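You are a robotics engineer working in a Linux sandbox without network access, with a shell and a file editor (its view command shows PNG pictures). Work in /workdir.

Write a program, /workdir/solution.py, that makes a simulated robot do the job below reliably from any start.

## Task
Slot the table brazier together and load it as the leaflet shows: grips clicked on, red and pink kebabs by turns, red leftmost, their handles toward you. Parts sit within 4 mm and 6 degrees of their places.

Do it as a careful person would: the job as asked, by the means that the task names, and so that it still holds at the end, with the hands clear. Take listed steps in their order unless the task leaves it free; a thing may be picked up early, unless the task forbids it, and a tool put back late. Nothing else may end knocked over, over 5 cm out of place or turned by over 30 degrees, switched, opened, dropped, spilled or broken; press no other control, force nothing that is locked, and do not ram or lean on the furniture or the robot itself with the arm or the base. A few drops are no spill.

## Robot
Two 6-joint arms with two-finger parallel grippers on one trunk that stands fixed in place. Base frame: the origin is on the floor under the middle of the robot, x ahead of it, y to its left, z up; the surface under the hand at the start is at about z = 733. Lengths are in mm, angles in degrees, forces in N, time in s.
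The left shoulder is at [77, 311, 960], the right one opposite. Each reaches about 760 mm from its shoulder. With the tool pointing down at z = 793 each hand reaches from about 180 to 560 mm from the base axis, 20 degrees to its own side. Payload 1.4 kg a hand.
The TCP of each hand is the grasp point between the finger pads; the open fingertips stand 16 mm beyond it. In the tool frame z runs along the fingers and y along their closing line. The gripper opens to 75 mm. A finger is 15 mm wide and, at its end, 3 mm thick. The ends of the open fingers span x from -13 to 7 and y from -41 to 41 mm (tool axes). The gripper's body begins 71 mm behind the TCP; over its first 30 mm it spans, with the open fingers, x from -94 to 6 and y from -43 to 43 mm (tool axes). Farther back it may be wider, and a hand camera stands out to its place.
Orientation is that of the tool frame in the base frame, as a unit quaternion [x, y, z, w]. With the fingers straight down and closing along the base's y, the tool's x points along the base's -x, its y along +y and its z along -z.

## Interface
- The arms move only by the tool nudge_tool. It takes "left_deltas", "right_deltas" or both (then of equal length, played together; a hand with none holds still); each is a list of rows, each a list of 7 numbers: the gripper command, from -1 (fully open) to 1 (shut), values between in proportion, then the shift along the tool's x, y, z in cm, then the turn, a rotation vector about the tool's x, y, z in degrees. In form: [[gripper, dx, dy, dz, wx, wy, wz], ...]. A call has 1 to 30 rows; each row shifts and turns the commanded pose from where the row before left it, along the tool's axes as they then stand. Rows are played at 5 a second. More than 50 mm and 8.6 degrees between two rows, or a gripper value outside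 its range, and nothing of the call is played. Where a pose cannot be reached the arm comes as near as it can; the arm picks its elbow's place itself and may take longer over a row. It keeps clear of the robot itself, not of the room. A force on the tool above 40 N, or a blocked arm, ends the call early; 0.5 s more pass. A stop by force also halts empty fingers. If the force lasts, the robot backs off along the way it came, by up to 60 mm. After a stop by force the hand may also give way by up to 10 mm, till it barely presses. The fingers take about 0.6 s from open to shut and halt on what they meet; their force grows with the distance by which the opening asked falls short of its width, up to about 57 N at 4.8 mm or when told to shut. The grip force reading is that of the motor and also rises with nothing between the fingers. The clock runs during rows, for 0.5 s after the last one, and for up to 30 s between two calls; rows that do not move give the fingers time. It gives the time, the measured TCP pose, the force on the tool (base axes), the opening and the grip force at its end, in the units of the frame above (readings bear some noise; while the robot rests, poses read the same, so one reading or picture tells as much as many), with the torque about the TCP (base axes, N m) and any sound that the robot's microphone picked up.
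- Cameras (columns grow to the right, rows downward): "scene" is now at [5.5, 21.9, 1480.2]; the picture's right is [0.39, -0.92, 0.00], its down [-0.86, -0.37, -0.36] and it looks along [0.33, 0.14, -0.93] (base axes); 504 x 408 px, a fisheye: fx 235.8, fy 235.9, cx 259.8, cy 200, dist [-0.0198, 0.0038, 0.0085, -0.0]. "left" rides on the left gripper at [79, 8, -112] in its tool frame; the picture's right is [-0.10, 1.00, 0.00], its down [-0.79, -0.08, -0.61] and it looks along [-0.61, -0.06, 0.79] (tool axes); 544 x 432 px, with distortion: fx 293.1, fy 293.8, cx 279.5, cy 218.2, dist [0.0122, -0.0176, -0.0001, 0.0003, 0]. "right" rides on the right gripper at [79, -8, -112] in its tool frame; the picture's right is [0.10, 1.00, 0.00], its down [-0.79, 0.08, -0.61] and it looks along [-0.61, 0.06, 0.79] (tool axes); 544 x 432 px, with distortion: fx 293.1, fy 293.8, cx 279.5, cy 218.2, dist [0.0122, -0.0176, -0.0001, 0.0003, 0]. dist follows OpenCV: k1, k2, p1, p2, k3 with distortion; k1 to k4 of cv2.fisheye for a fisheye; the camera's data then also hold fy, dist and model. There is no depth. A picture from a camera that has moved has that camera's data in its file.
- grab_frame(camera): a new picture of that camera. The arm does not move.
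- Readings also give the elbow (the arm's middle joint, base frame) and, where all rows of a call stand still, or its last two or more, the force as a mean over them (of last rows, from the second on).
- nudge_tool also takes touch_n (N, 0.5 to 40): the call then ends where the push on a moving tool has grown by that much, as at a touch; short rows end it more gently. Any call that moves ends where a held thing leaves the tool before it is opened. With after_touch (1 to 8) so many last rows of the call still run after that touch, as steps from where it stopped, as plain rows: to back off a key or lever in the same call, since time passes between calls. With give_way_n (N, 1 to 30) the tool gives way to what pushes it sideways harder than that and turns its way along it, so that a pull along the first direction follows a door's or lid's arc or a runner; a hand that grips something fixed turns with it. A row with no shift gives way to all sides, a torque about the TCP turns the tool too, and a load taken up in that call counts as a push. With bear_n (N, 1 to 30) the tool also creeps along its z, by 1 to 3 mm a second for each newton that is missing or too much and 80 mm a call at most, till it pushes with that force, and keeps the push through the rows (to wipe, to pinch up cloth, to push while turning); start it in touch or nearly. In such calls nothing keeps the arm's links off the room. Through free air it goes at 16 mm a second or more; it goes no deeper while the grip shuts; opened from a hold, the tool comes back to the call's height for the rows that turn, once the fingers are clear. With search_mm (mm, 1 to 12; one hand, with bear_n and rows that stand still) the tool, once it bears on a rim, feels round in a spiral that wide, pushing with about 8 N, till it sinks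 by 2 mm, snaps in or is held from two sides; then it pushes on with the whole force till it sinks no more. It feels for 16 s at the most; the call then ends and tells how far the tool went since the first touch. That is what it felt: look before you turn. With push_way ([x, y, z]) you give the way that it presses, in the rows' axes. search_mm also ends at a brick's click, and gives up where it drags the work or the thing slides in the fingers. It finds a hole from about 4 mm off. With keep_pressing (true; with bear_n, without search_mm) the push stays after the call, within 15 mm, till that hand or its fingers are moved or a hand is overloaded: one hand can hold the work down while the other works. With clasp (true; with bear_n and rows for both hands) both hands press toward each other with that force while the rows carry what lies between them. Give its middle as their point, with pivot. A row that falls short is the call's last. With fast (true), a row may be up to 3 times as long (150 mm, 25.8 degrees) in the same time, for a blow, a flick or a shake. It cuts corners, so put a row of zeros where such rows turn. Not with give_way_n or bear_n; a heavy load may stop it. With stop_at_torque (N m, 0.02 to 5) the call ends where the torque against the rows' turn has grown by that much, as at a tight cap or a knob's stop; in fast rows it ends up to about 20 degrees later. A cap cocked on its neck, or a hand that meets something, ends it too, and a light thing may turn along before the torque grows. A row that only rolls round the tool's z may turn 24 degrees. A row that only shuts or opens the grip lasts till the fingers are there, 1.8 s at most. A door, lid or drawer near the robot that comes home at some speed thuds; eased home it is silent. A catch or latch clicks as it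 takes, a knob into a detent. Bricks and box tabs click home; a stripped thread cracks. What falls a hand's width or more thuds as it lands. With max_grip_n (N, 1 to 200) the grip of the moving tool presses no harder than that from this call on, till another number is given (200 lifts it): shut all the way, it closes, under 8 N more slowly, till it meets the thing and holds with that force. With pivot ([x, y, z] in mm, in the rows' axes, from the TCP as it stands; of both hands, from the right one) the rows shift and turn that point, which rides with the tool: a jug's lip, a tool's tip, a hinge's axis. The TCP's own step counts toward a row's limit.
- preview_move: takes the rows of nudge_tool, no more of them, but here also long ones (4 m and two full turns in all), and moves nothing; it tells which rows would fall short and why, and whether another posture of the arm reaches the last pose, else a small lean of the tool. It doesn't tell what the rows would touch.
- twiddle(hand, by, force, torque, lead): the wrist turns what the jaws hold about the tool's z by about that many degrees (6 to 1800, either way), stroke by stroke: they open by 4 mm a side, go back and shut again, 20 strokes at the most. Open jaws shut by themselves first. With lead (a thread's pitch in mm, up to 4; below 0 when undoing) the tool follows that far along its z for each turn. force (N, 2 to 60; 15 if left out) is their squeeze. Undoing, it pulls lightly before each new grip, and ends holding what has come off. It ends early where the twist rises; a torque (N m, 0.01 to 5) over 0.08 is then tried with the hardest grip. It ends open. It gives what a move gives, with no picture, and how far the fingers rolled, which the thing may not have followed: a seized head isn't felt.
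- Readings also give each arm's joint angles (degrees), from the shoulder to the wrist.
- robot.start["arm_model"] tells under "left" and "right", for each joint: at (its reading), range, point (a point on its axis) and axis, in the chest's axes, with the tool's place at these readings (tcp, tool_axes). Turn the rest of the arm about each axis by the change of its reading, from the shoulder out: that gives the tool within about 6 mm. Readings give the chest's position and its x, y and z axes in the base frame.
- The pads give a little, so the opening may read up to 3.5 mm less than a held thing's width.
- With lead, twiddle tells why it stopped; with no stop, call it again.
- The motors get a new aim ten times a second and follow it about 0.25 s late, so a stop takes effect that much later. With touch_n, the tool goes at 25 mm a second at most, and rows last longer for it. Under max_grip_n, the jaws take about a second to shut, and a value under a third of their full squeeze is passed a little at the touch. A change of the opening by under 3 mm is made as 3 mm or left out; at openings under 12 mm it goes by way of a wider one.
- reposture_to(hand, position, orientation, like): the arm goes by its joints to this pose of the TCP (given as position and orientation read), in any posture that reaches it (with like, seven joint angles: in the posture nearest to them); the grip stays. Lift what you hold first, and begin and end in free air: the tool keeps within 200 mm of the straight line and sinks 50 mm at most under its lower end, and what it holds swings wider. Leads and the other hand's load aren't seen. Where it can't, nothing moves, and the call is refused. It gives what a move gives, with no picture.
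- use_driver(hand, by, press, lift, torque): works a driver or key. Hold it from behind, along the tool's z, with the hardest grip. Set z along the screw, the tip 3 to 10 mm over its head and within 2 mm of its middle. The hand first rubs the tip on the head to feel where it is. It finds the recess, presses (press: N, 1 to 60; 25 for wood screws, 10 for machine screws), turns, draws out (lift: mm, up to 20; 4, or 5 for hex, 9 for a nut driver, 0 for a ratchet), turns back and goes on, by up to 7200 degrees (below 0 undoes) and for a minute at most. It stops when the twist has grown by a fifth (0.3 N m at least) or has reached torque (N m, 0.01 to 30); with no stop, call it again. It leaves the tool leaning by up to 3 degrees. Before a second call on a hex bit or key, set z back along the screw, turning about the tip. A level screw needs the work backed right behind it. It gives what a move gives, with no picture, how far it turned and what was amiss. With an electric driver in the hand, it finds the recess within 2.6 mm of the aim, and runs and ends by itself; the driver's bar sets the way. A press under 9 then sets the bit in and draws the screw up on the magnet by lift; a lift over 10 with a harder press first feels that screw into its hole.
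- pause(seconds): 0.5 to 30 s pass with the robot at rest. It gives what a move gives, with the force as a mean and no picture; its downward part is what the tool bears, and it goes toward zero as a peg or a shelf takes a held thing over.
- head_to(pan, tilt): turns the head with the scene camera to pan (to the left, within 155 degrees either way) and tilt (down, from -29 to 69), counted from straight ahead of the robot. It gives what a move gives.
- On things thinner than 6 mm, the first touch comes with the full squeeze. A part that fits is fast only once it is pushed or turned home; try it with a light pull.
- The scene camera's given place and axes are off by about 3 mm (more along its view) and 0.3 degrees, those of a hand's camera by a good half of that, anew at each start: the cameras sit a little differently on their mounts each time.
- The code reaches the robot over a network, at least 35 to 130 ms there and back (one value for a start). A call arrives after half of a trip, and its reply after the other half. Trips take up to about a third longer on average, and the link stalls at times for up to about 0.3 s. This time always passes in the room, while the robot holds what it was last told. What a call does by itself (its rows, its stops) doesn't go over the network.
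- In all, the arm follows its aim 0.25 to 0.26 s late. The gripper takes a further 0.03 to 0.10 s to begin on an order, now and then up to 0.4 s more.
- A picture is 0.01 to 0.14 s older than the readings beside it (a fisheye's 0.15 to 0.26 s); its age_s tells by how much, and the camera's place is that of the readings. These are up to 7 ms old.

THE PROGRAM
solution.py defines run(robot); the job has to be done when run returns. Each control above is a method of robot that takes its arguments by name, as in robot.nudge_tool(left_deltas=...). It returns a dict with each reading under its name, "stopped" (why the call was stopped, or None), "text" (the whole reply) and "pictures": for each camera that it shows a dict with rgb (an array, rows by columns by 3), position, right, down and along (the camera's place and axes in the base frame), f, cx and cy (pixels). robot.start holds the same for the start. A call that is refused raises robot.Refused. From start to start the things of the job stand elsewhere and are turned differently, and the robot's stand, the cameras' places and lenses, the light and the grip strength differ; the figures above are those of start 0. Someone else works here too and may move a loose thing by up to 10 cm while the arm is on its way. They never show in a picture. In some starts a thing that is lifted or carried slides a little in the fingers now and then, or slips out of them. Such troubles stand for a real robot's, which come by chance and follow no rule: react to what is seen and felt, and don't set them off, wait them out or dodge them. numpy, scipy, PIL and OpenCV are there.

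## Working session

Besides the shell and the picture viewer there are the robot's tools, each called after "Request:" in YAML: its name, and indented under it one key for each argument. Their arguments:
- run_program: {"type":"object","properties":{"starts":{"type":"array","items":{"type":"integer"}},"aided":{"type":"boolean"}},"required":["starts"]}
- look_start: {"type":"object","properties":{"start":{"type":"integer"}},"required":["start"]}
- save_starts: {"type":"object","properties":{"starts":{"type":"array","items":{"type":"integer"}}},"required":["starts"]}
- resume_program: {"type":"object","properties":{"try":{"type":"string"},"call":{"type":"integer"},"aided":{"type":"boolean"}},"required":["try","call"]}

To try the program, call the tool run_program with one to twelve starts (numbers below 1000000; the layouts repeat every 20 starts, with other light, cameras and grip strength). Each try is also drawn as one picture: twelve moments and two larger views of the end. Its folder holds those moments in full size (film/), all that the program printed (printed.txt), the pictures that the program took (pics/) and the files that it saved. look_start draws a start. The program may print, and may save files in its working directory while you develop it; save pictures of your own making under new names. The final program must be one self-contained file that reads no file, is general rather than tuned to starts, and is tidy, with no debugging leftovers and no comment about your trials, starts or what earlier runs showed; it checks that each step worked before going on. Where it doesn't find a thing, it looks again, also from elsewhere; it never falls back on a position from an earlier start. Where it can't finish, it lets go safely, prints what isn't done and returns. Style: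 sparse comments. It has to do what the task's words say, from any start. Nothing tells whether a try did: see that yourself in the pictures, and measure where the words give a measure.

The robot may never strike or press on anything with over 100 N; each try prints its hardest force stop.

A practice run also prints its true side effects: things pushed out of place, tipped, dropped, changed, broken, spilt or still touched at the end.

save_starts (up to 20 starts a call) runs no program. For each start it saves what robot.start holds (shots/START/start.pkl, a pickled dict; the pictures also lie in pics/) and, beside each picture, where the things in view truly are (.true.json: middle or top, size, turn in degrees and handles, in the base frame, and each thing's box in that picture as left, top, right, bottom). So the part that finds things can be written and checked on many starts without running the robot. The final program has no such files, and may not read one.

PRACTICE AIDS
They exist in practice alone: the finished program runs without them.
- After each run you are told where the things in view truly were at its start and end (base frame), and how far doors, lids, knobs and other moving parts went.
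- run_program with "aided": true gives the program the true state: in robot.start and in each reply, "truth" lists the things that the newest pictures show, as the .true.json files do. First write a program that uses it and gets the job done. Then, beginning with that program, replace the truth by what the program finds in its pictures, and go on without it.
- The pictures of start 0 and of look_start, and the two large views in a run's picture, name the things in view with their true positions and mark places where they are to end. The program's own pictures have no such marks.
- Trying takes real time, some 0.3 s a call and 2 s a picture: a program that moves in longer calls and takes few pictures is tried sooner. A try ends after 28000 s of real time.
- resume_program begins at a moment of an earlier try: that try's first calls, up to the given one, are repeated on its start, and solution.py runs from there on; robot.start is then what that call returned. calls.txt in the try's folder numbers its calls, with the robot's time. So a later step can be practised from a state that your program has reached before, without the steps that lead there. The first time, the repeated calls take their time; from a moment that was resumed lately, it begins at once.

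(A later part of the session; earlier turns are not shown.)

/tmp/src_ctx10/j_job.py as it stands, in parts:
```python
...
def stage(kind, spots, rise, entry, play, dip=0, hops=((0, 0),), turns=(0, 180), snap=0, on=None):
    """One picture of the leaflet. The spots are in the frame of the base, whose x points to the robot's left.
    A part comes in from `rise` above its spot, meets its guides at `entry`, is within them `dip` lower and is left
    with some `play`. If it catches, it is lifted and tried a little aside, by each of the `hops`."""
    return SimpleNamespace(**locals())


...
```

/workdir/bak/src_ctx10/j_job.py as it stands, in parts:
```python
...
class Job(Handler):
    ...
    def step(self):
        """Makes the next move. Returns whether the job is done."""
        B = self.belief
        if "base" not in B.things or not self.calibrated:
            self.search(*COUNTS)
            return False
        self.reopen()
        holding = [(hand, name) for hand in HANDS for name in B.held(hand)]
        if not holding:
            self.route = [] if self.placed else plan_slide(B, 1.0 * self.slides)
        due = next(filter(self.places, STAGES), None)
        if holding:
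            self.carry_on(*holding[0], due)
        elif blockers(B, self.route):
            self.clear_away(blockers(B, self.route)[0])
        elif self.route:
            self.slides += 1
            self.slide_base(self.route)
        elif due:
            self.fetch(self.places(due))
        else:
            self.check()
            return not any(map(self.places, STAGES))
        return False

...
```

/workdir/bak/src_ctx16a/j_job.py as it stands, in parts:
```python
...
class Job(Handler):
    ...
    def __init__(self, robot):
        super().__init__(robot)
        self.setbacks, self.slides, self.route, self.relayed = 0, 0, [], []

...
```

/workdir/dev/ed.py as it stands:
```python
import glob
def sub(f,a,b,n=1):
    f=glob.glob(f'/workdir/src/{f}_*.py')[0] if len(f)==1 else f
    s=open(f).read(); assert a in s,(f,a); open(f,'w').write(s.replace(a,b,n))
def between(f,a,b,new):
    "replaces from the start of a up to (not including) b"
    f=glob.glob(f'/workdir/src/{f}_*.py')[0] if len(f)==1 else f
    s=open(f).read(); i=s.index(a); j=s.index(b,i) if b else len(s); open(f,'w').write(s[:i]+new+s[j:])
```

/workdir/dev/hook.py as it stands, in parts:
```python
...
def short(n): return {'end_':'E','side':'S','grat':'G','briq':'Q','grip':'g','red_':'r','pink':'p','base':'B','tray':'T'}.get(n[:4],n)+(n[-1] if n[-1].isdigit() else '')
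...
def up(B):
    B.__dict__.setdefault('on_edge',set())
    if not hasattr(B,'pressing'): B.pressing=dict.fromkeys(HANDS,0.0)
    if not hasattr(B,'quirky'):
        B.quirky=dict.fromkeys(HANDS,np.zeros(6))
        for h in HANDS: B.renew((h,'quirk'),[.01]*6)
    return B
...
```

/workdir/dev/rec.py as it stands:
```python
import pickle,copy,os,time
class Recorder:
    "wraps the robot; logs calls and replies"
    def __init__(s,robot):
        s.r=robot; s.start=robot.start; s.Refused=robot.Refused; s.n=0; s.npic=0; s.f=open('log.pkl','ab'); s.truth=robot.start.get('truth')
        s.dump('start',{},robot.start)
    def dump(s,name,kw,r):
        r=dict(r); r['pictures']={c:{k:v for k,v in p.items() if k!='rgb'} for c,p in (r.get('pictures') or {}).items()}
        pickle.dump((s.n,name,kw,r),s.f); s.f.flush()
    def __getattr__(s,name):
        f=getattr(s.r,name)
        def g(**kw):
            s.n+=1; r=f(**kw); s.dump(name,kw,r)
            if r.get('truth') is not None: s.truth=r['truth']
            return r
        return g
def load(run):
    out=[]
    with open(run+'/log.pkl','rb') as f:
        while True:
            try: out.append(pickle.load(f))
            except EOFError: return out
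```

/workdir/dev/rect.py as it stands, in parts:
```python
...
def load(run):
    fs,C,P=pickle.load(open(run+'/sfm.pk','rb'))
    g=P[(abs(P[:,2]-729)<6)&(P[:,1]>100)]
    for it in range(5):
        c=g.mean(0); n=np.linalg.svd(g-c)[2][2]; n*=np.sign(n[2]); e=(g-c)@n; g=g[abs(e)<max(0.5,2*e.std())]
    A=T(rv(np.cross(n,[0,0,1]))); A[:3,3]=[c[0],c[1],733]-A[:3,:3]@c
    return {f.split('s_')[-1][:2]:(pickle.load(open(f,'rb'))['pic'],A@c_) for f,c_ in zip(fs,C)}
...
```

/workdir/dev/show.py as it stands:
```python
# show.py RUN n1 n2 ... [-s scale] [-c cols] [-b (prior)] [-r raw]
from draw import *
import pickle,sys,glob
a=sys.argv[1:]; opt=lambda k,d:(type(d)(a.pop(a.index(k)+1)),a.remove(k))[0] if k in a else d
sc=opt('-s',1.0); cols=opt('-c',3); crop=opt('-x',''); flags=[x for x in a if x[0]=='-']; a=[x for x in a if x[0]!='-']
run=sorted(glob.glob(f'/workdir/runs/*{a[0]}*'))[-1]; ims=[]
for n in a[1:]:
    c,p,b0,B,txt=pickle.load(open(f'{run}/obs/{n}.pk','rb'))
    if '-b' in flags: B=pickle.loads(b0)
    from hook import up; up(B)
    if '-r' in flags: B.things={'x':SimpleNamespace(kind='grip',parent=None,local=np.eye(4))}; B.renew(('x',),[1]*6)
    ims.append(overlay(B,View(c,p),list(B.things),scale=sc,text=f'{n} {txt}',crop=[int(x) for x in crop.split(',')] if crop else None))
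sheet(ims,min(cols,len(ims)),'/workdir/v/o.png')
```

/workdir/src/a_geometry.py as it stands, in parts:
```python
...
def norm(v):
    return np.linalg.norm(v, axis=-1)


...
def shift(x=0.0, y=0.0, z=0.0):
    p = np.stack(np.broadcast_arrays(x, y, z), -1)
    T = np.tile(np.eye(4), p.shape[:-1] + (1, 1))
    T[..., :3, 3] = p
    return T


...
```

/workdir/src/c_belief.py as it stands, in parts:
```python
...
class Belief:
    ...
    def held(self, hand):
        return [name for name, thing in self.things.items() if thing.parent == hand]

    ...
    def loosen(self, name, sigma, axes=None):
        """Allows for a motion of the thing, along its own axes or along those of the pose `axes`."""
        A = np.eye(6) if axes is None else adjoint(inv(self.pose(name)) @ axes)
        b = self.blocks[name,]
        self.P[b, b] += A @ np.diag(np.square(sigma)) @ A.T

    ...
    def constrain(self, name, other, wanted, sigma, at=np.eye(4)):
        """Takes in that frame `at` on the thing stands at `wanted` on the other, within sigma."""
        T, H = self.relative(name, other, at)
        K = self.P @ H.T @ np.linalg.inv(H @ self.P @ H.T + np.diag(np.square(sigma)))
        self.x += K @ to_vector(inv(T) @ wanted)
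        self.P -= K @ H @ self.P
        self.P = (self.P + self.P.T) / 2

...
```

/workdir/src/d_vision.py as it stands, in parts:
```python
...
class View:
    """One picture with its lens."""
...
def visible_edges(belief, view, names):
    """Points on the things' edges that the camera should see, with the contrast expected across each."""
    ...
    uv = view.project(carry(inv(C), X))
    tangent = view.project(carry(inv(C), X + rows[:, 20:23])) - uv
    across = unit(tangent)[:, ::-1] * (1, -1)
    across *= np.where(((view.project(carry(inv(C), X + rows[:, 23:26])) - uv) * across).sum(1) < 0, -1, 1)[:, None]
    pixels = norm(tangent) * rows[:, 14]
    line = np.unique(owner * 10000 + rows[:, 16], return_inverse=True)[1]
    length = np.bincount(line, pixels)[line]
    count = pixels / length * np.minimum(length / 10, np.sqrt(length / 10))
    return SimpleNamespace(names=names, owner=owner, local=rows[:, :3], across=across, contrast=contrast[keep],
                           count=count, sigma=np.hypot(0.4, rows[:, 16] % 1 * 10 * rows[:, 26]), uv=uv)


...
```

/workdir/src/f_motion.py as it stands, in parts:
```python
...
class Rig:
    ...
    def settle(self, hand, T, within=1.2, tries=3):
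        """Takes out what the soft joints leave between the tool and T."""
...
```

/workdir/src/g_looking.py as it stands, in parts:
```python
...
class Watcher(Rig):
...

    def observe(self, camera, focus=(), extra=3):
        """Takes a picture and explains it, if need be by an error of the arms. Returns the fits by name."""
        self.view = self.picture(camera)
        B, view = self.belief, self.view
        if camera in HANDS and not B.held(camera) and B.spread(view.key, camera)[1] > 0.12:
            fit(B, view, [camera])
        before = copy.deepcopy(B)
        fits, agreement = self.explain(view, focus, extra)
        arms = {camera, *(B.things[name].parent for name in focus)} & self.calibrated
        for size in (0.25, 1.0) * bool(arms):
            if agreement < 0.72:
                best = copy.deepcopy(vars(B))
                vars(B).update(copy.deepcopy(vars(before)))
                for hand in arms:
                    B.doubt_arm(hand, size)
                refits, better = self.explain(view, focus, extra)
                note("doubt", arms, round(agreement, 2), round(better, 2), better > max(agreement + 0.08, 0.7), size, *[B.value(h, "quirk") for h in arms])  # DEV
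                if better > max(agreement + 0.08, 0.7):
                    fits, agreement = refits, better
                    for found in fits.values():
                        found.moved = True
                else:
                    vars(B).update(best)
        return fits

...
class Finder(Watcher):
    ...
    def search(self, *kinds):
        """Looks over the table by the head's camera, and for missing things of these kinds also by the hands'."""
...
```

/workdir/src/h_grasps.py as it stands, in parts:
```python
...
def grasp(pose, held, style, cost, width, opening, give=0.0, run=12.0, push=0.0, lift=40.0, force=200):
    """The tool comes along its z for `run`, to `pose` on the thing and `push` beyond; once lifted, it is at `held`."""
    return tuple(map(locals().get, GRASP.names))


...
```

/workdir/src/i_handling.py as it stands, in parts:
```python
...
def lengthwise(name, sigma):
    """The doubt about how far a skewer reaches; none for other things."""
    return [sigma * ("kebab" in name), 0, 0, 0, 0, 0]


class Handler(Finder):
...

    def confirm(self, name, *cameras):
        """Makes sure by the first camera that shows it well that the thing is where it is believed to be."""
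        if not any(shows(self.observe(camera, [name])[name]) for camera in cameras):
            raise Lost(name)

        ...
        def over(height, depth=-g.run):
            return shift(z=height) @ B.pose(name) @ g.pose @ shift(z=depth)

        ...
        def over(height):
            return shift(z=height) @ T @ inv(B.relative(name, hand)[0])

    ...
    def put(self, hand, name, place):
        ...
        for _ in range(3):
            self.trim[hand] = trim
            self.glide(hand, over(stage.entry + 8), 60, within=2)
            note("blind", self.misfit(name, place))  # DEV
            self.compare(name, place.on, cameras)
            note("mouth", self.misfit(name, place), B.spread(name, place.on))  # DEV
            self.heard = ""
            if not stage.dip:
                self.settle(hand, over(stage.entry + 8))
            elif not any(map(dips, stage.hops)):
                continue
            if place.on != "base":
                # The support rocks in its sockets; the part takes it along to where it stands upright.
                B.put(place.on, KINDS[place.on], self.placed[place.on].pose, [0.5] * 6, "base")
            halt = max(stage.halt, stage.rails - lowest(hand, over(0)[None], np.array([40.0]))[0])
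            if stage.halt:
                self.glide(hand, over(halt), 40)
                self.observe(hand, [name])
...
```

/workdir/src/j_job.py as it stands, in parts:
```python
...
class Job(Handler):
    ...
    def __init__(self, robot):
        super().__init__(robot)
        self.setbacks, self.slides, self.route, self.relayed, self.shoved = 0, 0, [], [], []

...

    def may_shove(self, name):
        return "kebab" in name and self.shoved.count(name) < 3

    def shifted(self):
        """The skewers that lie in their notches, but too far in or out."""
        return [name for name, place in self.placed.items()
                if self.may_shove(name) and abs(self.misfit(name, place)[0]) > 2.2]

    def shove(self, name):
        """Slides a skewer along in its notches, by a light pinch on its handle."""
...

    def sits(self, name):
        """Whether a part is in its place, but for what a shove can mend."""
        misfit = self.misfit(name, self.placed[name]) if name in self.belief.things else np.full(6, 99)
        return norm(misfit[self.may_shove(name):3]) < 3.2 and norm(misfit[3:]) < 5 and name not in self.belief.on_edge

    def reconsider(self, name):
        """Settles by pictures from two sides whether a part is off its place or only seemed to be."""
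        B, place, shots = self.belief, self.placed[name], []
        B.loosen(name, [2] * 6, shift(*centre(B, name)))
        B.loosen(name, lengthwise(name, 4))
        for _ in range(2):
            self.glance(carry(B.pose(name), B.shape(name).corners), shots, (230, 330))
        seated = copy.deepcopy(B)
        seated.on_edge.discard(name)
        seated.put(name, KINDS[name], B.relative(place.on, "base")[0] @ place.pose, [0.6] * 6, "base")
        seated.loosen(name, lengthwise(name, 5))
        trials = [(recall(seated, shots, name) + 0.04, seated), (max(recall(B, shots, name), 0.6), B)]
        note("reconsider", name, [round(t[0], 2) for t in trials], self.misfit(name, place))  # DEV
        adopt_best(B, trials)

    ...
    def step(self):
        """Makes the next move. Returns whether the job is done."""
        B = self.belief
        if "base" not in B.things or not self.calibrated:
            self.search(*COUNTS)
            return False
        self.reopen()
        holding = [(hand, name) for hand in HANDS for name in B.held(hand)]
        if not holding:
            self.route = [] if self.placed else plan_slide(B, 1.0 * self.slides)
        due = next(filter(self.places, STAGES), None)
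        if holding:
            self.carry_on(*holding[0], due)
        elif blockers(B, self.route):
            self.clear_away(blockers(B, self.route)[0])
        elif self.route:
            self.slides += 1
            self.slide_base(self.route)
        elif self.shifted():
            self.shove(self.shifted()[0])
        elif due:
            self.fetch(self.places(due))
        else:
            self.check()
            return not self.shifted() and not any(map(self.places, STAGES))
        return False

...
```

```bash
cd /workdir; python3 - <<'EOF'
import re,glob,numpy as np
R={'red':[], 'pin':[]}
for f in sorted(glob.glob('runs/071*/dev.log')):
    cur=None
    for l in open(f):
        m=re.search(r'by \(np.float64\((.*?)\)',l)
        if m: cur=dict(by=float(m[1])); continue
        if cur is None: continue
        m=re.search(r'OFFSET (\w+)',l)
        if m: cur['name']=m[1]
        m=re.search(r'mouth \[\s*(\S+).*?\] \[\s*(\S+)',l)
        if m: cur['mouth'],cur['sg']=float(m[1]),float(m[2])
        m=re.search(r'down \[\s*(\S+)',l)
        if m: cur['down']=float(m[1])
        m=re.search(r'placed \[\s*(\S+)',l)
        if m: cur['placed']=float(m[1])
        m=re.search(r'shove (\w+) \w+ \[.*?\] \[\s*(\S+)',l)
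        if m and m[1]==cur['name']:
            e=float(m[2])-cur['by']; R[m[1][:3]].append(e); print(f[14:17],cur['name'],'mouth %.1f (%.1f) down %.1f placed %.1f later %.1f'%(cur['mouth'],cur['sg'],cur['down'],cur['placed'],e)); cur=None
for k,v in R.items(): print(k,np.mean(v).round(2),np.std(v).round(2))
EOF
```

```text
302 red_kebab3 mouth 0.9 (0.3) down 0.9 placed 1.5 later 0.8
302 red_kebab2 mouth 0.1 (2.0) down 0.4 placed -0.0 later -0.6
302 red_kebab1 mouth 0.4 (0.3) down 1.0 placed 0.5 later 0.0
302 pink_kebab1 mouth 1.1 (0.3) down 0.1 placed -0.2 later -0.1
302 pink_kebab3 mouth -4.8 (0.3) down 1.5 placed 0.7 later 0.3
305 red_kebab2 mouth -0.2 (0.4) down 0.1 placed -1.0 later -1.0
305 red_kebab1 mouth 0.3 (0.3) down -0.5 placed -1.2 later -0.9
305 red_kebab3 mouth 0.0 (0.3) down -0.3 placed -0.4 later -0.9
305 pink_kebab3 mouth -1.2 (0.9) down 1.3 placed 1.7 later 0.6
305 pink_kebab1 mouth -0.5 (0.4) down -0.3 placed 0.1 later 0.0
305 pink_kebab2 mouth -2.7 (0.4) down 1.8 placed 0.3 later 0.1
312 red_kebab2 mouth 0.7 (0.4) down 0.3 placed -0.3 later -0.5
312 red_kebab1 mouth -0.0 (0.4) down 0.8 placed -0.3 later -0.5
312 red_kebab3 mouth -0.9 (0.3) down 0.7 placed -0.0 later -0.2
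312 pink_kebab2 mouth -6.9 (0.3) down -0.1 placed -0.3 later -0.8
313 red_kebab3 mouth 0.3 (0.4) down 1.9 placed 2.2 later 1.7
313 red_kebab2 mouth 0.7 (0.5) down 0.4 placed -0.5 later -0.3
313 red_kebab1 mouth 0.2 (0.4) down 0.6 placed -0.4 later -0.3
313 pink_kebab1 mouth 1.1 (0.8) down 0.2 placed 1.2 later 1.6
313 pink_kebab2 mouth -2.7 (0.7) down 0.3 placed 1.3 later 1.1
313 pink_kebab3 mouth -4.7 (0.3) down 1.8 placed 2.2 later 2.2
316 red_kebab2 mouth -1.3 (0.4) down 1.5 placed -0.1 later 0.0
316 red_kebab3 mouth -0.0 (0.3) down 0.4 placed 1.3 later 1.2
316 red_kebab1 mouth -0.6 (0.5) down 1.3 placed 0.2 later -0.3
316 pink_kebab2 mouth -2.7 (0.3) down -0.4 placed 0.5 later 0.4
316 pink_kebab1 mouth -2.0 (0.5) down -0.1 placed 0.6 later 0.6
316 pink_kebab3 mouth -8.9 (0.4) down 1.0 placed 0.2 later -0.0
318 red_kebab3 mouth 1.3 (0.4) down 0.8 placed -0.0 later -0.4
318 red_kebab1 mouth 1.1 (0.3) down 0.2 placed 1.1 later 0.7
318 red_kebab2 mouth -1.0 (0.3) down 1.5 placed 0.5 later 0.5
318 pink_kebab2 mouth 0.0 (0.3) down -0.3 placed -0.4 later -0.6
318 pink_kebab1 mouth 0.2 (0.5) down 0.5 placed 0.8 later 0.6
318 pink_kebab3 mouth -1.6 (0.5) down 1.4 placed 1.9 later 1.7
red -0.05 0.73
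pin 0.52 0.82
```

```bash
cd /workdir; cp -r src bak/src_ctx21_shove; cd dev; python3 - <<'EOF'
from ed import *
sub('j','self.setbacks, self.slides, self.route, self.relayed, self.shoved = 0, 0, [], [], []','self.setbacks, self.slides, self.route, self.relayed = 0, 0, [], []')
between('j','    def may_shove(self, name):','    def reconsider(self, name):','''    def sits(self, name):
        misfit = self.misfit(name, self.placed[name]) if name in self.belief.things else np.full(6, 99)
        return norm(misfit[:3]) < 3.2 and norm(misfit[3:]) < 5 and name not in self.belief.on_edge

''')
sub('j','''        elif self.shifted():
            self.shove(self.shifted()[0])
''','')
sub('j','return not self.shifted() and not any(','return not any(')
between('i','    def observe(self, camera, focus=(), extra=3):','    def confirm(self','''    def observe(self, camera, focus=(), extra=3):
        """A hand that holds a skewer by the meat looks along it, so its picture doesn't tell how far it reaches."""
        B, fits = self.belief, super().observe(camera, focus, extra)
        for name in B.held(camera):
            g = self.grasp[camera]
            if "kebab" in name and g.style == "edge":
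                pinched = shift(*g.held[:3, 3])
                B.loosen(name, lengthwise(name, 20))
                B.constrain(name, camera, inv(g.held) @ pinched, [4, 99, 99, 99, 99, 99], pinched)
        return fits

''')
sub('i','''                self.settle(hand, over(stage.entry + 8))
''','''                self.settle(hand, over(stage.entry + 8), 0.8)
''')
EOF
cd ..; diff -r bak/src_ctx21_start src -x __pycache__ | grep -v "^[0-9]" | cut -c1-150 | head -130
```

```text
diff -r -x __pycache__ bak/src_ctx21_start/b_shapes.py src/b_shapes.py
>     def lathe(self, profile, colour, sides=10):
>         """A round body along x, from its radii along it. Only its outline counts, and not its ends."""
>         rings = np.array([np.c_[np.full(sides, x), circle(r, sides)] for x, r in profile])
>         ahead = np.roll(rings, -1, 1)
>         out = np.cross((ahead - rings)[:-1], np.diff(rings, axis=0))
>         for k, i in np.ndindex(out.shape[:2]):
>             self.line(rings[k, i], rings[k + 1, i], out[k, [i - 1, i]], colour, (0, 0))
>             if k:
>                 self.line(rings[k, i], ahead[k, i], out[k - 1:k + 1, i], colour, (0, 0))
>         self.solid(np.vstack(rings), colour)
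> 
< def kebab_shape(meat, radius, roll=np.eye(4)):
---
> MEAT = {RED: [(-52, 14.4), (52, 14.4)], PINK: [(-55.3, 6), (-49.8, 12.2), (45.8, 12.2), (52.3, 6)]}
> 
> 
> def kebab_shape(meat, roll=np.eye(4)):
<     s.prism(circle(radius, 10), (-52, 52), meat, LENGTHWISE, solid=True, ends=(), face=0, creases=False)
---
>     s.lathe(MEAT[meat], meat)
<               briquette=briquette_shape(), grip=grip_shape(), red_kebab=kebab_shape(RED, 14.4),
<               pink_kebab=kebab_shape(PINK, 11.9), tray=tray_shape(), rack=rack_shape(), leaflet=leaflet_shape())
---
>               briquette=briquette_shape(), grip=grip_shape(), red_kebab=kebab_shape(RED), pink_kebab=kebab_shape(PINK),
>               tray=tray_shape(), rack=rack_shape(), leaflet=leaflet_shape())
< ON_EDGE = dict(red_kebab=kebab_shape(RED, 14.4, UPRIGHT), pink_kebab=kebab_shape(PINK, 11.9, UPRIGHT))
---
> ON_EDGE = dict(red_kebab=kebab_shape(RED, UPRIGHT), pink_kebab=kebab_shape(PINK, UPRIGHT))
diff -r -x __pycache__ bak/src_ctx21_start/i_handling.py src/i_handling.py
> def lengthwise(name, sigma):
>     """The doubt about how far a skewer reaches; none for other things."""
>     return [sigma * ("kebab" in name), 0, 0, 0, 0, 0]
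> 
> 
>     def observe(self, camera, focus=(), extra=3):
>         """A hand that holds a skewer by the meat looks along it, so its picture doesn't tell how far it reaches."""
>         B, fits = self.belief, super().observe(camera, focus, extra)
>         for name in B.held(camera):
>             g = self.grasp[camera]
>             if "kebab" in name and g.style == "edge":
>                 pinched = shift(*g.held[:3, 3])
>                 B.loosen(name, lengthwise(name, 20))
>                 B.constrain(name, camera, inv(g.held) @ pinched, [4, 99, 99, 99, 99, 99], pinched)
>         return fits
> 
<         mouth = carry(B.pose(place.on) @ place.pose, [(0, 0, stage.entry)])
---
>         mouth = carry(B.pose(place.on) @ place.pose, [(B.shape(name).middle[0], 0, stage.entry)])
<                 self.settle(hand, over(stage.entry + 8))
---
>                 self.settle(hand, over(stage.entry + 8), 0.8)
<         B.loosen(name, sinking)
---
>         B.loosen(name, np.add(sinking, lengthwise(name, 2)))
diff -r -x __pycache__ bak/src_ctx21_start/j_job.py src/j_job.py
>         B.loosen(name, lengthwise(name, 4))
>         seated.loosen(name, lengthwise(name, 5))
<         """Looks the finished brazier over from two sides."""
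<         B, shots = self.belief, []
---
>         """Looks the finished brazier over from two sides, and from more till all the skewers have been measured."""
>         B, shots, names = self.belief, [], self.belief.named("grip", "red_kebab", "pink_kebab")
<         points = carry(B.pose("base"), np.c_[rounded(140, 120, 40), [100] * 16])
<         for _ in range(2):
<             if self.glance(points, shots, (300, 400)):
<                 for name in B.named("grip", "red_kebab", "pink_kebab"):
---
>             B.loosen(name, lengthwise(name, 5))
>         for k in range(5):
>             unsure = [name for name in names if k < 2 or B.spread(name, "base")[0] > 1]
>             points = [carry(B.pose(name), B.shape(name).corners) for name in unsure]
>             if unsure and self.glance(np.vstack(points), shots, (280, 380)):
>                 for name in unsure:
<                     note("check", name, round(found.seen), round(found.quality, 2), self.misfit(name, self.placed[name]))  # DEV
---
>                     note("check", name, round(found.seen), round(found.quality, 2), self.misfit(name, self.placed[name]), B.spread(name, "base")[:1]
```

```bash
cd /workdir; f(){ grep -v -E '^\s+(File|~|\^|self\.|return|raise|if |stopped|Dev\.|Traceback)' runs/$1/dev.log; }; f 071_start318 | awk "/choose \('[a-z]*', 'grate/{p=1} /choose.*briquette/{if(p)exit} p" | cut -c1-170 | head -90
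```

```text
    choose ('left', 'grate') flat [   0.    -2.    23.6 -114.   114.    24.2] 1.3
  [258] L Q2:17/83/0.6 E2:23/77/1.2 G*:222/92/2.0
    at grasp [0.  0.3 0.6]
    closed 5.8 [0.  0.2 0.2 0.2 0.1 0. ]
  [263] L E2:23/78/0.9 G*:239/95/0.9
    in hand 5.8 [-0.5 -0.   0.5 -0.  -0.1  0. ] 
CHECKPOINT 263 S2 clock 493 B:7/0 G:5/0 S1:8/0 S2:6/0 r1:8/0 r2:8/0 r3:8/0 p1:9/0 p2:9/0 p3:9/0 Q1:7/0 Q2:6/0 g1:7/0/0 g2:8/1/0 E1:8/0/0 E2:5/0/0 t=679 M340
    put grate left ('grate', 0) [inf 0.7]
  [265] L S1:34/91/1.9 E1:12/65/0.9 E2:12/50/0.9 G*:238/89/0.8 B*:0/0/0.0
    blind [-1.1  0.5 76.4 -0.2  0.1  0.1]
  [268] L S1:55/85/2.7 E1:16/64/1.9 E2:12/67/1.2 G*:240/86/0.4 B*:0/0/0.0
  [269] R E2:16/72/0.3 Q1:14/78/2.2 S1:35/79/0.5 G*:97/79/4.3 B*:6/89/0.2
    mouth [-1.5  0.1 75.6 -0.4  0.3  0.1] [0.2 0.2 0.2 0.1 0.1 0.1]
    dip (0, 0) [-0.3  0.4 59.1 -0.1  0.1  0.1] [ 0.4  0.2 -0.9]
  [276] L S1:108/81/2.2 S2:38/61/0.8 G*:47/76/1.3
    halt 7 [-0.1 -2.9 10.2 -1.7 -0.2 -0. ]
    halt [-1.   0.7  6.1  0.  -0.1  0. ]
    down [-0.3  0.3  2.1  0.1 -0.   0.1] [0.2 0.4 5.1]
  [284] R Q1:14/80/0.4 S1:35/81/0.4 E2:13/77/0.8 G*:79/80/2.9
    placed [-0.1  5.3  0.3  0.1  0.1  0.1]
CHECKPOINT 284 G clock 524 B:7/0 G:6/0 S1:7/0 S2:6/0 r1:8/0 r2:8/0 r3:8/0 p1:9/0 p2:9/0 p3:9/0 Q1:7/0 Q2:6/0 g1:7/0/0 g2:8/1/0 E1:8/0/0 E2:6/0/0 t=727 M340
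  [287] L G:127/84/0.2 E1:24/83/0.3 p1:21/75/0.1 p2:20/86/0.2
  [290] R G:161/89/0.9 S1:80/84/1.7 E2:24/79/0.4 S2:46/87/2.5
    reconsider grate [np.float64(0.84), np.float64(0.85)] [-0.7  6.1 -0.4  1.3 -0.   0.1]
    choose ('left', 'grate') flat [   0.    -2.    23.6 -114.   114.    24.2] 1.4
  [294] L S1:94/83/1.8 S2:51/69/1.0 E1:18/94/2.5 G*:118/80/2.5
    at grasp [-0.2 -0.3 -0.2]
    closed 5.8 [-0.   0.7 -0.4 -0.  -0.1 -0.2]
  [299] L S1:80/80/2.2 S2:32/90/1.2 G*:204/86/1.1
    in hand 5.8 [-0.7  0.1 -0.5 -0.1  0.9 -0.1] 
CHECKPOINT 299 S2 clock 561 B:7/0 G:6/0 S1:7/0 S2:6/0 r1:8/0 r2:8/0 r3:8/0 p1:9/0 p2:9/0 p3:9/0 Q1:7/0 Q2:6/0 g1:7/0/0 g2:8/1/0 E1:8/0/0 E2:6/0/0 t=766 M340
    put grate left ('grate', 0) [inf 0.7]
f_motion.Setback: no way there

    fills red_kebab1:0.45 red_kebab2:0.41 red_kebab3:0.44 pink_kebab1:0.78 pink_kebab2:0.73 pink_kebab3:0.66 briquette1:0.61 briquette2:0.56 grip1:0.51 grip2:0.42
CHECKPOINT 303 S2 clock 575 B:7/0 G:4/1 S1:7/0 S2:6/0 r1:8/0 r2:8/0 r3:8/0 p1:8/0 p2:9/0 p3:9/0 Q1:7/0 Q2:6/0 g1:7/0/0 g2:8/1/0 E1:8/0/0 E2:6/0/0 t=793 M340
    put grate left ('grate', 0) [inf 0.7]
  [305] L S2:31/81/2.4 S1:23/73/2.9 G*:239/87/1.4 B*:0/0/0.0
    blind [-1.9  0.1 78.1  0.2  0.4 -0.1]
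    doubt {'left'} 0.69 0.68 False 0.25 [-0.  -0.  -0.1 -0.1  0.   0. ]
    doubt {'left'} 0.69 0.72 False 1.0 [-0.1  0.  -0.3  0.2  0.1 -0.1]
  [308] L S1:48/92/2.4 E1:18/33/0.3 E2:13/36/0.4 G*:238/87/0.4 B*:0/0/0.0
  [309] R r2:17/92/0.9 S1:41/90/1.1 r1:16/85/0.3 G*:100/86/1.7 B*:10/100/0.2
    mouth [-1.1  0.1 79.5  0.1  0.2 -0.2] [0.2 0.2 0.3 0.1 0.1 0.1]
    dip (0, 0) [-1.2 -1.6 58.9 -0.2  0.1 -0.1] [-1.6  0.7 -1.1]
    doubt {'left'} 0.71 0.8 True 0.25 [ 0.1 -0.   0.1  0.1  0.   0.1]
  [316] L S1:110/83/1.3 S2:35/70/0.6 G*:27/74/1.3
    halt 7 [-2.8 -3.  10.4 -3.2  0.8  0.8]
    halt [-0.1  0.2  7.1 -0.   0.   0.1]
    down [-0.5  0.9  1.9  0.5  0.3 -0.1] [0.7 0.5 4.8]
  [322] R r2:17/87/0.2 r1:16/81/0.3 S1:38/88/1.7 G*:93/78/1.4
    placed [ 0.3  3.3 -0.   0.   0.  -0.8]
CHECKPOINT 322 G clock 606 B:7/0 G:6/1 S1:7/0 S2:6/0 r1:8/0 r2:8/0 r3:8/0 p1:8/0 p2:9/0 p3:9/0 Q1:7/0 Q2:6/0 g1:7/0/0 g2:8/1/0 E1:8/0/0 E2:6/0/0 t=831 M340
  [325] L G:96/81/0.4 S1:57/89/0.9 E1:23/83/0.2 p1:21/75/0.1
  [327] L G:146/85/1.5 E1:22/80/0.3 S1:46/97/0.3 E2:33/83/1.1
    reconsider grate [np.float64(0.62), np.float64(0.82)] [-0.5  3.7  0.7  0.3  0.3 -0.7]
    choose ('left', 'grate') flat [   0.    -2.    23.6 -114.   114.    24.2] 1.8
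  [330] L S1:95/86/1.5 S2:49/70/1.4 E1:20/92/0.9 G*:123/74/2.2
    at grasp [-0.2  0.4  1.1]
    closed 5.8 [ 0.7 -0.2  0.7 -0.1 -0.1 -0.2]
  [336] L S1:84/85/1.9 S2:32/89/0.2 E1:15/84/0.7 G*:208/85/1.4
    in hand 5.8 [ 0.9  0.   1.5 -0.1  0.4 -0.2] 
CHECKPOINT 336 S2 clock 630 B:7/0 G:6/1 S1:7/0 S2:6/0 r1:8/0 r2:8/0 r3:8/0 p1:8/0 p2:8/0 p3:9/0 Q1:7/0 Q2:6/0 g1:7/0/0 g2:8/1/0 E1:8/0/0 E2:5/0/0 t=856 M340
    put grate left ('grate', 0) [inf 0.7]
f_motion.Setback: no way there

    fills red_kebab1:0.45 red_kebab2:0.41 red_kebab3:0.45 pink_kebab1:0.77 pink_kebab2:0.75 pink_kebab3:0.62 briquette1:0.63 briquette2:0.55 grip1:0.48 grip2:0.33
CHECKPOINT 340 S2 clock 643 B:7/0 G:4/1 S1:7/0 S2:6/0 r1:8/0 r2:8/0 r3:8/0 p1:8/0 p2:8/0 p3:9/0 Q1:7/0 Q2:6/0 g1:7/0/0 g2:8/1/0 E1:8/0/0 E2:5/0/0 t=874 M340
    put grate left ('grate', 0) [inf 0.7]
  [342] L S2:28/75/1.1 E1:12/49/0.9 E2:13/89/0.9 G*:242/89/1.7 B*:0/0/0.0
    blind [-1.6 -1.1 79.3 -0.2  0.3 -0. ]
    doubt {'left'} 0.72 0.83 True 0.25 [ 0.1 -0.  -0.  -0.   0.1  0.1]
  [345] L S1:46/86/1.4 E1:19/80/2.5 S2:25/82/0.4 G*:240/88/0.4 B*:0/0/0.0
  [346] R G*:90/84/1.1 B*:5/60/0.9
    mouth [-1.7 -0.  79.6 -0.   0.3 -0.1] [0.2 0.3 0.2 0.1 0.1 0.1]
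    dip (0, 0) [-0.9  0.7 61.1 -0.1  0.1  0.1] [0.7 0.8 1.1]
  [350] L S1:109/83/2.5 S2:38/57/0.5 G*:47/62/0.3
    halt 7 [-0.9 -0.4  5.9 -0.1  0.  -0. ]
    halt [-0.1  0.5  7.  -0.  -0.1 -0. ]
    down [ 0.4 -0.3 -1.  -0.1  0.  -0. ] [-0.2 -0.4  2. ]
  [356] R S2:32/59/0.8 G*:35/84/1.1
    placed [ 0.7  0.5  0.   0.1  0.1 -0.6]
CHECKPOINT 356 G clock 670 B:7/0 G:7/0 S1:7/0 S2:6/0 r1:8/0 r2:8/0 r3:8/0 p1:8/0 p2:8/0 p3:9/0 Q1:7/0 Q2:6/0 g1:7/0/0 g2:8/1/0 E1:8/0/0 E2:5/0/0 t=907 M340
```

```bash
cd /workdir; cat > dev/t88.py <<'EOF'
import re,glob,sys,numpy as np
np.set_printoptions(precision=1,suppress=True,linewidth=200)
kind,tag=sys.argv[1:3]
rows=[]
vec=lambda l:np.array(re.search(r'\[(.*?)\]',l)[1].split(),float)
for f in sorted(glob.glob('runs/0*/dev.log')):
    if int(f[5:8])<44: continue
    cur=None
    for l in open(f):
        if l.strip().startswith('put '): cur=dict(run=f[5:-8]) if kind in l else None; continue
        if cur is None: continue
        m=re.search(tag+r'\d?\*:(\S+)',l)
        if m: last=m[1]
        if re.match(r'\s+halt [\d.]+ \[',l): cur['h']=vec(l); cur['fit']=last
        elif re.match(r'\s+halt \[',l): cur['h2']=vec(l)
        elif l.strip().startswith('down'): cur['d']=vec(l)
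        elif l.strip().startswith('placed') and 'h' in cur: cur['p']=vec(l); rows.append(cur); cur=None
print(len(rows))
P=np.array([r['p'] for r in rows]); H=np.array([r['h'] for r in rows]); print('placed std',P.std(0),'halt std',H.std(0))
for r in rows:
    if np.hypot(*r['h'][:2])>2.4 or np.hypot(*r['p'][:2])>2.4 or abs(r['h'][3])>1.5 and kind=='grate': print(r['run'],r['fit'],r['h'],'down',r['d'][:3],'placed',r['p'][[0,1,5]])
EOF
python3 dev/t88.py grate G; python3 dev/t88.py briquette Q
```

```text
46
placed std [0.8 2.1 0.8 0.2 0.3 0.5] halt std [1.4 2.7 3.7 0.8 0.4 0.3]
054_start69 137/88/1.7 [-1.1 -0.6  7.1  0.  -0.   0.3] down [ 0.3  1.1 -0.8] placed [0.9 3.4 0.6]
055_start216 129/85/0.5 [-1.1  2.2  7.5  0.6  0.   0.1] down [-0.5  0.5 -0.7] placed [-0.4  0.1  0.3]
059_start222 168/85/1.0 [ 1.5 -2.2  5.1 -0.3  0.2 -0.5] down [-0.3 -0.8 -1.2] placed [ 0.6 -1.  -0.6]
059_start223 153/84/0.6 [-2.1 -2.   8.6  0.4  0.   0.1] down [ 0.2  0.5 -1.4] placed [0.4 0.6 0.6]
059_start225 56/77/0.4 [ 1.7 -2.   7.8 -0.  -0.1 -0.1] down [ 0.1  0.  -1.7] placed [ 0.3 -1.4 -0.4]
064_start239 211/85/1.6 [-0.1  5.8 26.2  1.1 -0.4 -0. ] down [ 3.1  9.1 -3.5] placed [3.6 9.3 0.2]
064_start239 92/77/0.2 [ 4.  12.1 20.4  2.9 -0.6  0.2] down [ 1.7  5.6 -0.5] placed [1.5 7.5 0.5]
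064_start239 120/84/1.2 [ 3.8 10.3 15.5  2.3 -0.6 -0.1] down [ 0.7  4.4 -0.4] placed [1.2 3.2 0.9]
068_start302 57/76/0.1 [-0.9 -0.6  8.3 -0.2  0.   0.2] down [1.6 0.7 0.5] placed [ 0.7  2.5 -0.9]
068_start318 64/78/1.0 [-0.1 -0.7 11.2 -1.5  0.5  0.9] down [-1.9  1.3  1.6] placed [-0.4  3.9  0.2]
071_start305 58/72/1.6 [ 3.4 -2.7  7.8 -0.7 -2.5  1.7] down [-0.2  0.8  0.6] placed [ 0.6 -1.6 -2.1]
071_start318 47/76/1.3 [-0.1 -2.9 10.2 -1.7 -0.2 -0. ] down [-0.3  0.3  2.1] placed [-0.1  5.3  0.1]
071_start318 27/74/1.3 [-2.8 -3.  10.4 -3.2  0.8  0.8] down [-0.5  0.9  1.9] placed [ 0.3  3.3 -0.8]
90
placed std [0.7 0.8 0.4 0.4 0.2 0.4] halt std [0.8 0.7 2.6 0.2 0.2 0.3]
055_start213 28/96/0.5 [ 0.5 -1.1 11.7 -0.1  0.1  0.1] down [-1.5 -2.   9.1] placed [-1.5 -2.5  0.3]
059_start225 10/98/0.4 [-0.1  0.6  9.8  0.1 -0.  -0.1] down [-0.1  0.6  9.8] placed [ 0.1  2.5 -0.2]
062_start226 23/96/0.4 [ 0.1  1.2 10.7  0.6  0.2 -0.3] down [ 0.  -1.3  6.8] placed [-0.9 -2.5  0.3]
064_start235 16/93/1.3 [-1.6  0.8 10.2  0.6  1.2 -1.8] down [0.4 0.1 8.2] placed [ 3.4 -1.1  2. ]
068_start302 9/70/0.2 [ 2.3  0.7  8.9 -0.2  0.1 -0.5] down [ 0.6 -1.   8. ] placed [-0.3 -1.7  0.1]
```

```bash
cd /workdir; grep -n -B1 "halt 7" runs/068_start318/dev.log runs/068_start302/dev.log runs/071_start305/dev.log | cut -c1-150; for r in 068_start318 068_start302 071_start318 071_start305 068_start312 071_start302 071_start313; do echo $r $(ls runs/$r/obs | wc -l); done; ls runs/071_start318/obs | sort -n | tr '\n' ' '
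```

```text
runs/068_start318/dev.log-176-  [283] L S1:109/81/2.3 S2:40/63/1.1 G*:64/78/1.0
runs/068_start318/dev.log:177:    halt 7 [-0.1 -0.7 11.2 -1.5  0.5  0.9]
--
runs/068_start302/dev.log-155-  [223] L S1:110/92/1.6 S2:35/70/3.3 E2:9/78/0.7 G*:57/76/0.1
runs/068_start302/dev.log:156:    halt 7 [-0.9 -0.6  8.3 -0.2  0.   0.2]
--
runs/068_start302/dev.log-180-  [256] L E1:51/97/0.7 S2:50/93/3.3 S1:45/86/1.4 Q1*:11/92/0.5
runs/068_start302/dev.log:181:    halt 7.180563148387705 [-1.8  0.3  6.7  0.1  0.2  0.5]
--
runs/071_start305/dev.log-148-  [232] L S1:104/81/2.8 S2:37/56/1.4 G*:58/72/1.6
runs/071_start305/dev.log:149:    halt 7 [ 3.4 -2.7  7.8 -0.7 -2.5  1.7]
068_start318 150
068_start302 151
071_start318 84
071_start305 39
068_start312 176
071_start302 185
071_start313 51
6.pk 8.pk 10.pk 12.pk 14.pk 16.pk 19.pk 21.pk 23.pk 25.pk 27.pk 29.pk 34.pk 36.pk 38.pk 40.pk 43.pk 48.pk 50.pk 56.pk 60.pk 65.pk 67.pk 73.pk 77.pk 82.pk 84.pk 90.pk 93.pk 111.pk 114.pk 128.pk 131.pk 137.pk 139.pk 144.pk 145.pk 153.pk 157.pk 162.pk 164.pk 167.pk 169.pk 177.pk 179.pk 182.pk 183.pk 192.pk 196.pk 203.pk 205.pk 208.pk 209.pk 216.pk 224.pk 228.pk 233.pk 235.pk 238.pk 239.pk 245.pk 254.pk 258.pk 263.pk 265.pk 268.pk 269.pk 276.pk 284.pk 287.pk 290.pk 294.pk 299.pk 305.pk 308.pk 309.pk 316.pk 345.pk 346.pk 356.pk 360.pk 396.pk 398.pk 400.pk 
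```

```bash
cd /workdir/dev; python3 show.py 071_start318 276 -s 1.7 -b; cp ../v/o.png ../v/a.png; python3 show.py 071_start318 276 -s 1.7; python3 -c "
import cv2,numpy as np
cv2.imwrite('/workdir/v/o2.png',np.hstack([cv2.imread('/workdir/v/a.png'),cv2.imread('/workdir/v/o.png')]))"
```

```text
(no output)
```

View /workdir/v/o2.png

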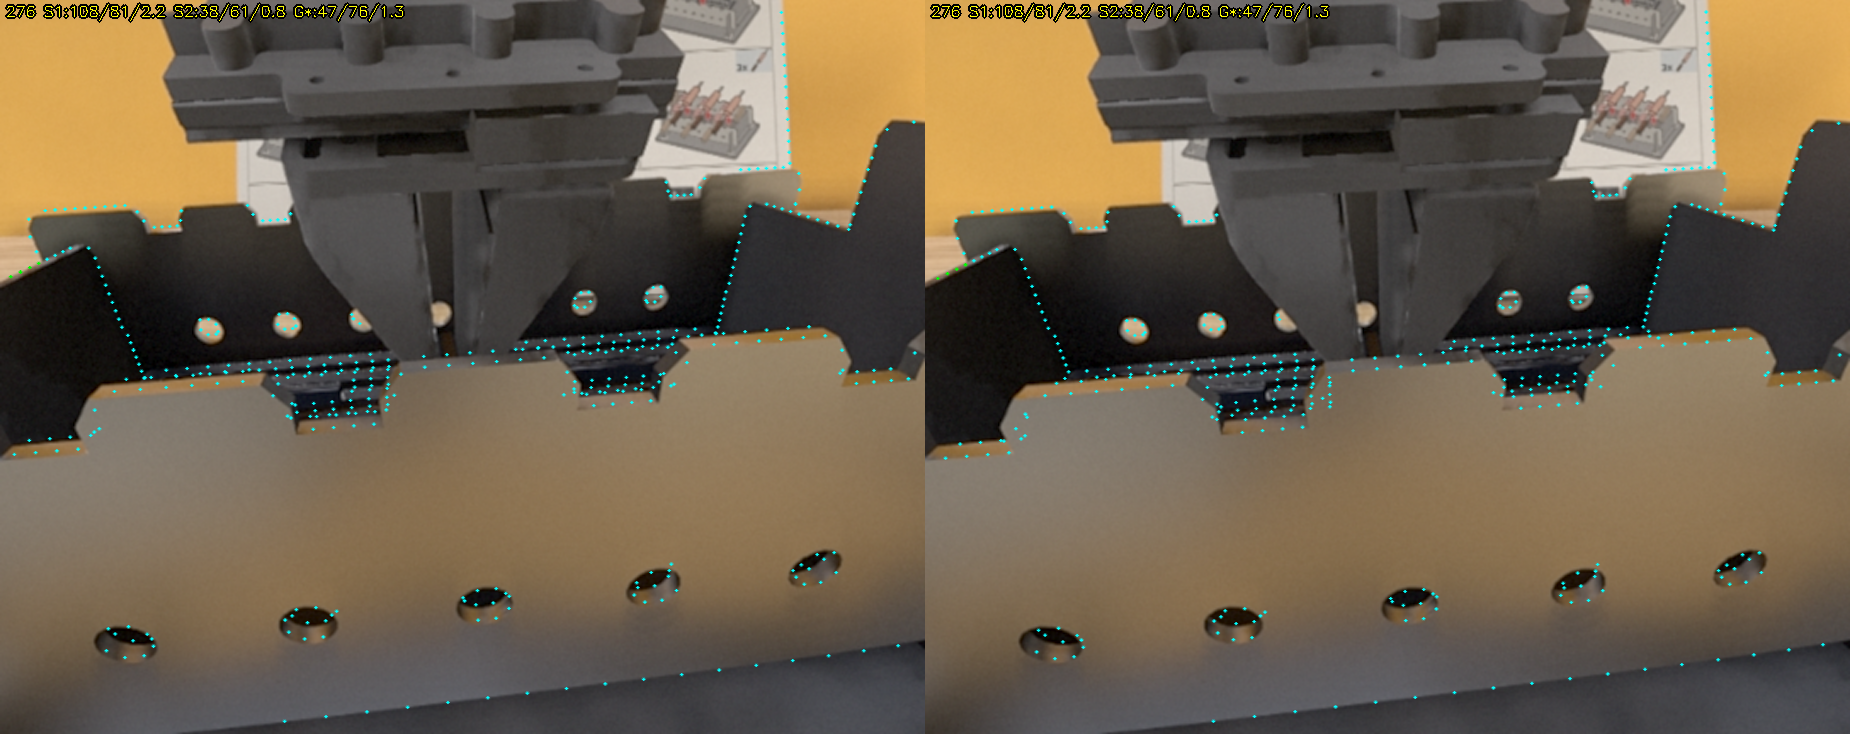

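```bash
cd /workdir/dev; python3 - <<'EOF'
from ed import *
sub('d','''    return SimpleNamespace(names=names, owner=owner, local=rows[:, :3], across=across, contrast=contrast[keep],
                           count=count, sigma=np.hypot(0.4, rows[:, 16] % 1 * 10 * rows[:, 26]), uv=uv)''','''    return SimpleNamespace(names=names, owner=owner, local=rows[:, :3], across=across, contrast=contrast[keep], uv=uv,
                           count=count, sigma=np.hypot(0.4, rows[:, 16] % 1 * 10 * rows[:, 26]), bare=keep.mean())''')
EOF
cat > t89.py <<'EOF'
from hook import *
import glob,re,collections
G=collections.defaultdict(list)
for f in glob.glob('/workdir/runs/06[48]*/obs/*.pk')+glob.glob('/workdir/runs/071*/obs/*.pk'):
    try: c,p,b0,B,txt=pickle.load(open(f,'rb'))
    except Exception: continue
    if '*' not in txt: continue
    B=up(pickle.loads(b0)); V=View(c,p)
    for name in B.things:
        m=re.search(short(name)+r'\*:(\S+)',txt)
        if m:
            E=visible_edges(B,V,[name])
            if E is not None and E.count.sum()>8:
                par=B.things[name].parent
                G[B.things[name].kind,'own' if par==c else 'other' if par in HANDS else str(par)].append((round(E.bare,2),m[1],f[14:-3].replace('/obs','')))
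for k in sorted(G):
    v=sorted(G[k]); print(k,len(v),np.percentile([x[0] for x in v],[0,5,25,50])*100,[(float(x[0]),)+x[1:] for x in v[:8 if k==('grate','own') else 2] if x[0]<.4])
EOF
python3 t89.py
```

```text
('base', 'None') 377 [ 6. 21. 36. 48.] [(0.06, '5/82/0.6', '064_start233/245'), (0.11, '10/82/0.5', '064_start241/372')]
('briquette', 'None') 64 [ 90. 100. 100. 100.] []
('briquette', 'base') 28 [36.  39.1 53.  61.5] [(0.36, '8/84/0.9', '064_start233/279'), (0.38, '10/93/1.6', '068_start318/343')]
('briquette', 'other') 29 [28.  30.8 38.  53. ] [(0.28, '8/81/0.1', '064_start234/236'), (0.3, '8/75/0.6', '064_start235/258')]
('briquette', 'own') 145 [22. 31. 42. 79.] [(0.22, '11/87/0.4', '068_start312/331'), (0.22, '9/70/0.2', '068_start302/291')]
('end_plate', 'None') 43 [61.  63.1 70.  77. ] []
('end_plate', 'base') 140 [26.  29.9 36.8 50. ] [(0.26, '13/93/2.0', '064_start239/430'), (0.26, '14/94/0.2', '064_start233/339')]
('end_plate', 'other') 94 [55.  64.  72.2 74. ] []
('end_plate', 'own') 173 [42. 43. 47. 49.] []
('grate', 'None') 34 [80.  82.  85.  86.5] []
('grate', 'base') 23 [34.  37.7 53.  66. ] [(0.34, '26/71/1.2', '068_start311/229'), (0.37, '55/77/1.7', '068_start318/289')]
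('grate', 'other') 23 [60.  61.1 67.  69. ] []
('grate', 'own') 99 [ 7.  17.  72.5 75. ] [(0.07, '27/74/1.3', '071_start318/316'), (0.13, '47/76/1.3', '071_start318/276'), (0.13, '53/70/0.4', '064_start238/266'), (0.16, '53/71/0.3', '071_start312/237'), (0.17, '57/76/0.1', '068_start302/223'), (0.17, '64/78/1.0', '068_start318/283'), (0.19, '92/77/0.2', '064_start239/298'), (0.37, '120/84/1.2', '064_start239/329')]
('grip', 'None') 63 [100. 100. 100. 100.] []
('grip', 'base') 33 [ 91.   94.6 100.  100. ] []
('grip', 'other') 72 [57.  60.  65.  71.5] []
('grip', 'own') 162 [37. 54. 57. 62.] [(0.37, '7/100/1.0', '068_start312/530')]
('pink_kebab', 'None') 54 [71. 71. 74. 77.] []
('pink_kebab', 'base') 58 [32.  46.4 59.2 67. ] [(0.32, '9/95/1.2', '068_start311/489')]
('pink_kebab', 'other') 53 [40. 58. 66. 74.] []
('pink_kebab', 'own') 149 [35. 50. 55. 59.] [(0.35, '13/96/0.3', '068_start312/664'), (0.35, '13/96/0.4', '068_start312/659')]
('red_kebab', 'None') 53 [55. 60. 63. 67.] []
('red_kebab', 'base') 65 [37.  54.6 67.  75. ] [(0.37, '13/95/0.4', '064_start236/390')]
('red_kebab', 'other') 50 [61.  61.5 66.5 71. ] []
('red_kebab', 'own') 152 [24.  25.  30.8 34. ] [(0.24, '12/98/0.3', '068_start318/453'), (0.24, '12/99/0.4', '068_start318/449')]
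('side_plate', 'None') 48 [54.  55.4 74.8 76. ] []
('side_plate', 'base') 35 [73.  76.4 83.  85. ] []
('side_plate', 'other') 41 [55. 56. 75. 80.] []
('side_plate', 'own') 156 [31. 32. 32. 33.] [(0.31, '37/95/0.3', '068_start300/135'), (0.31, '37/97/0.3', '064_start236/187')]
```

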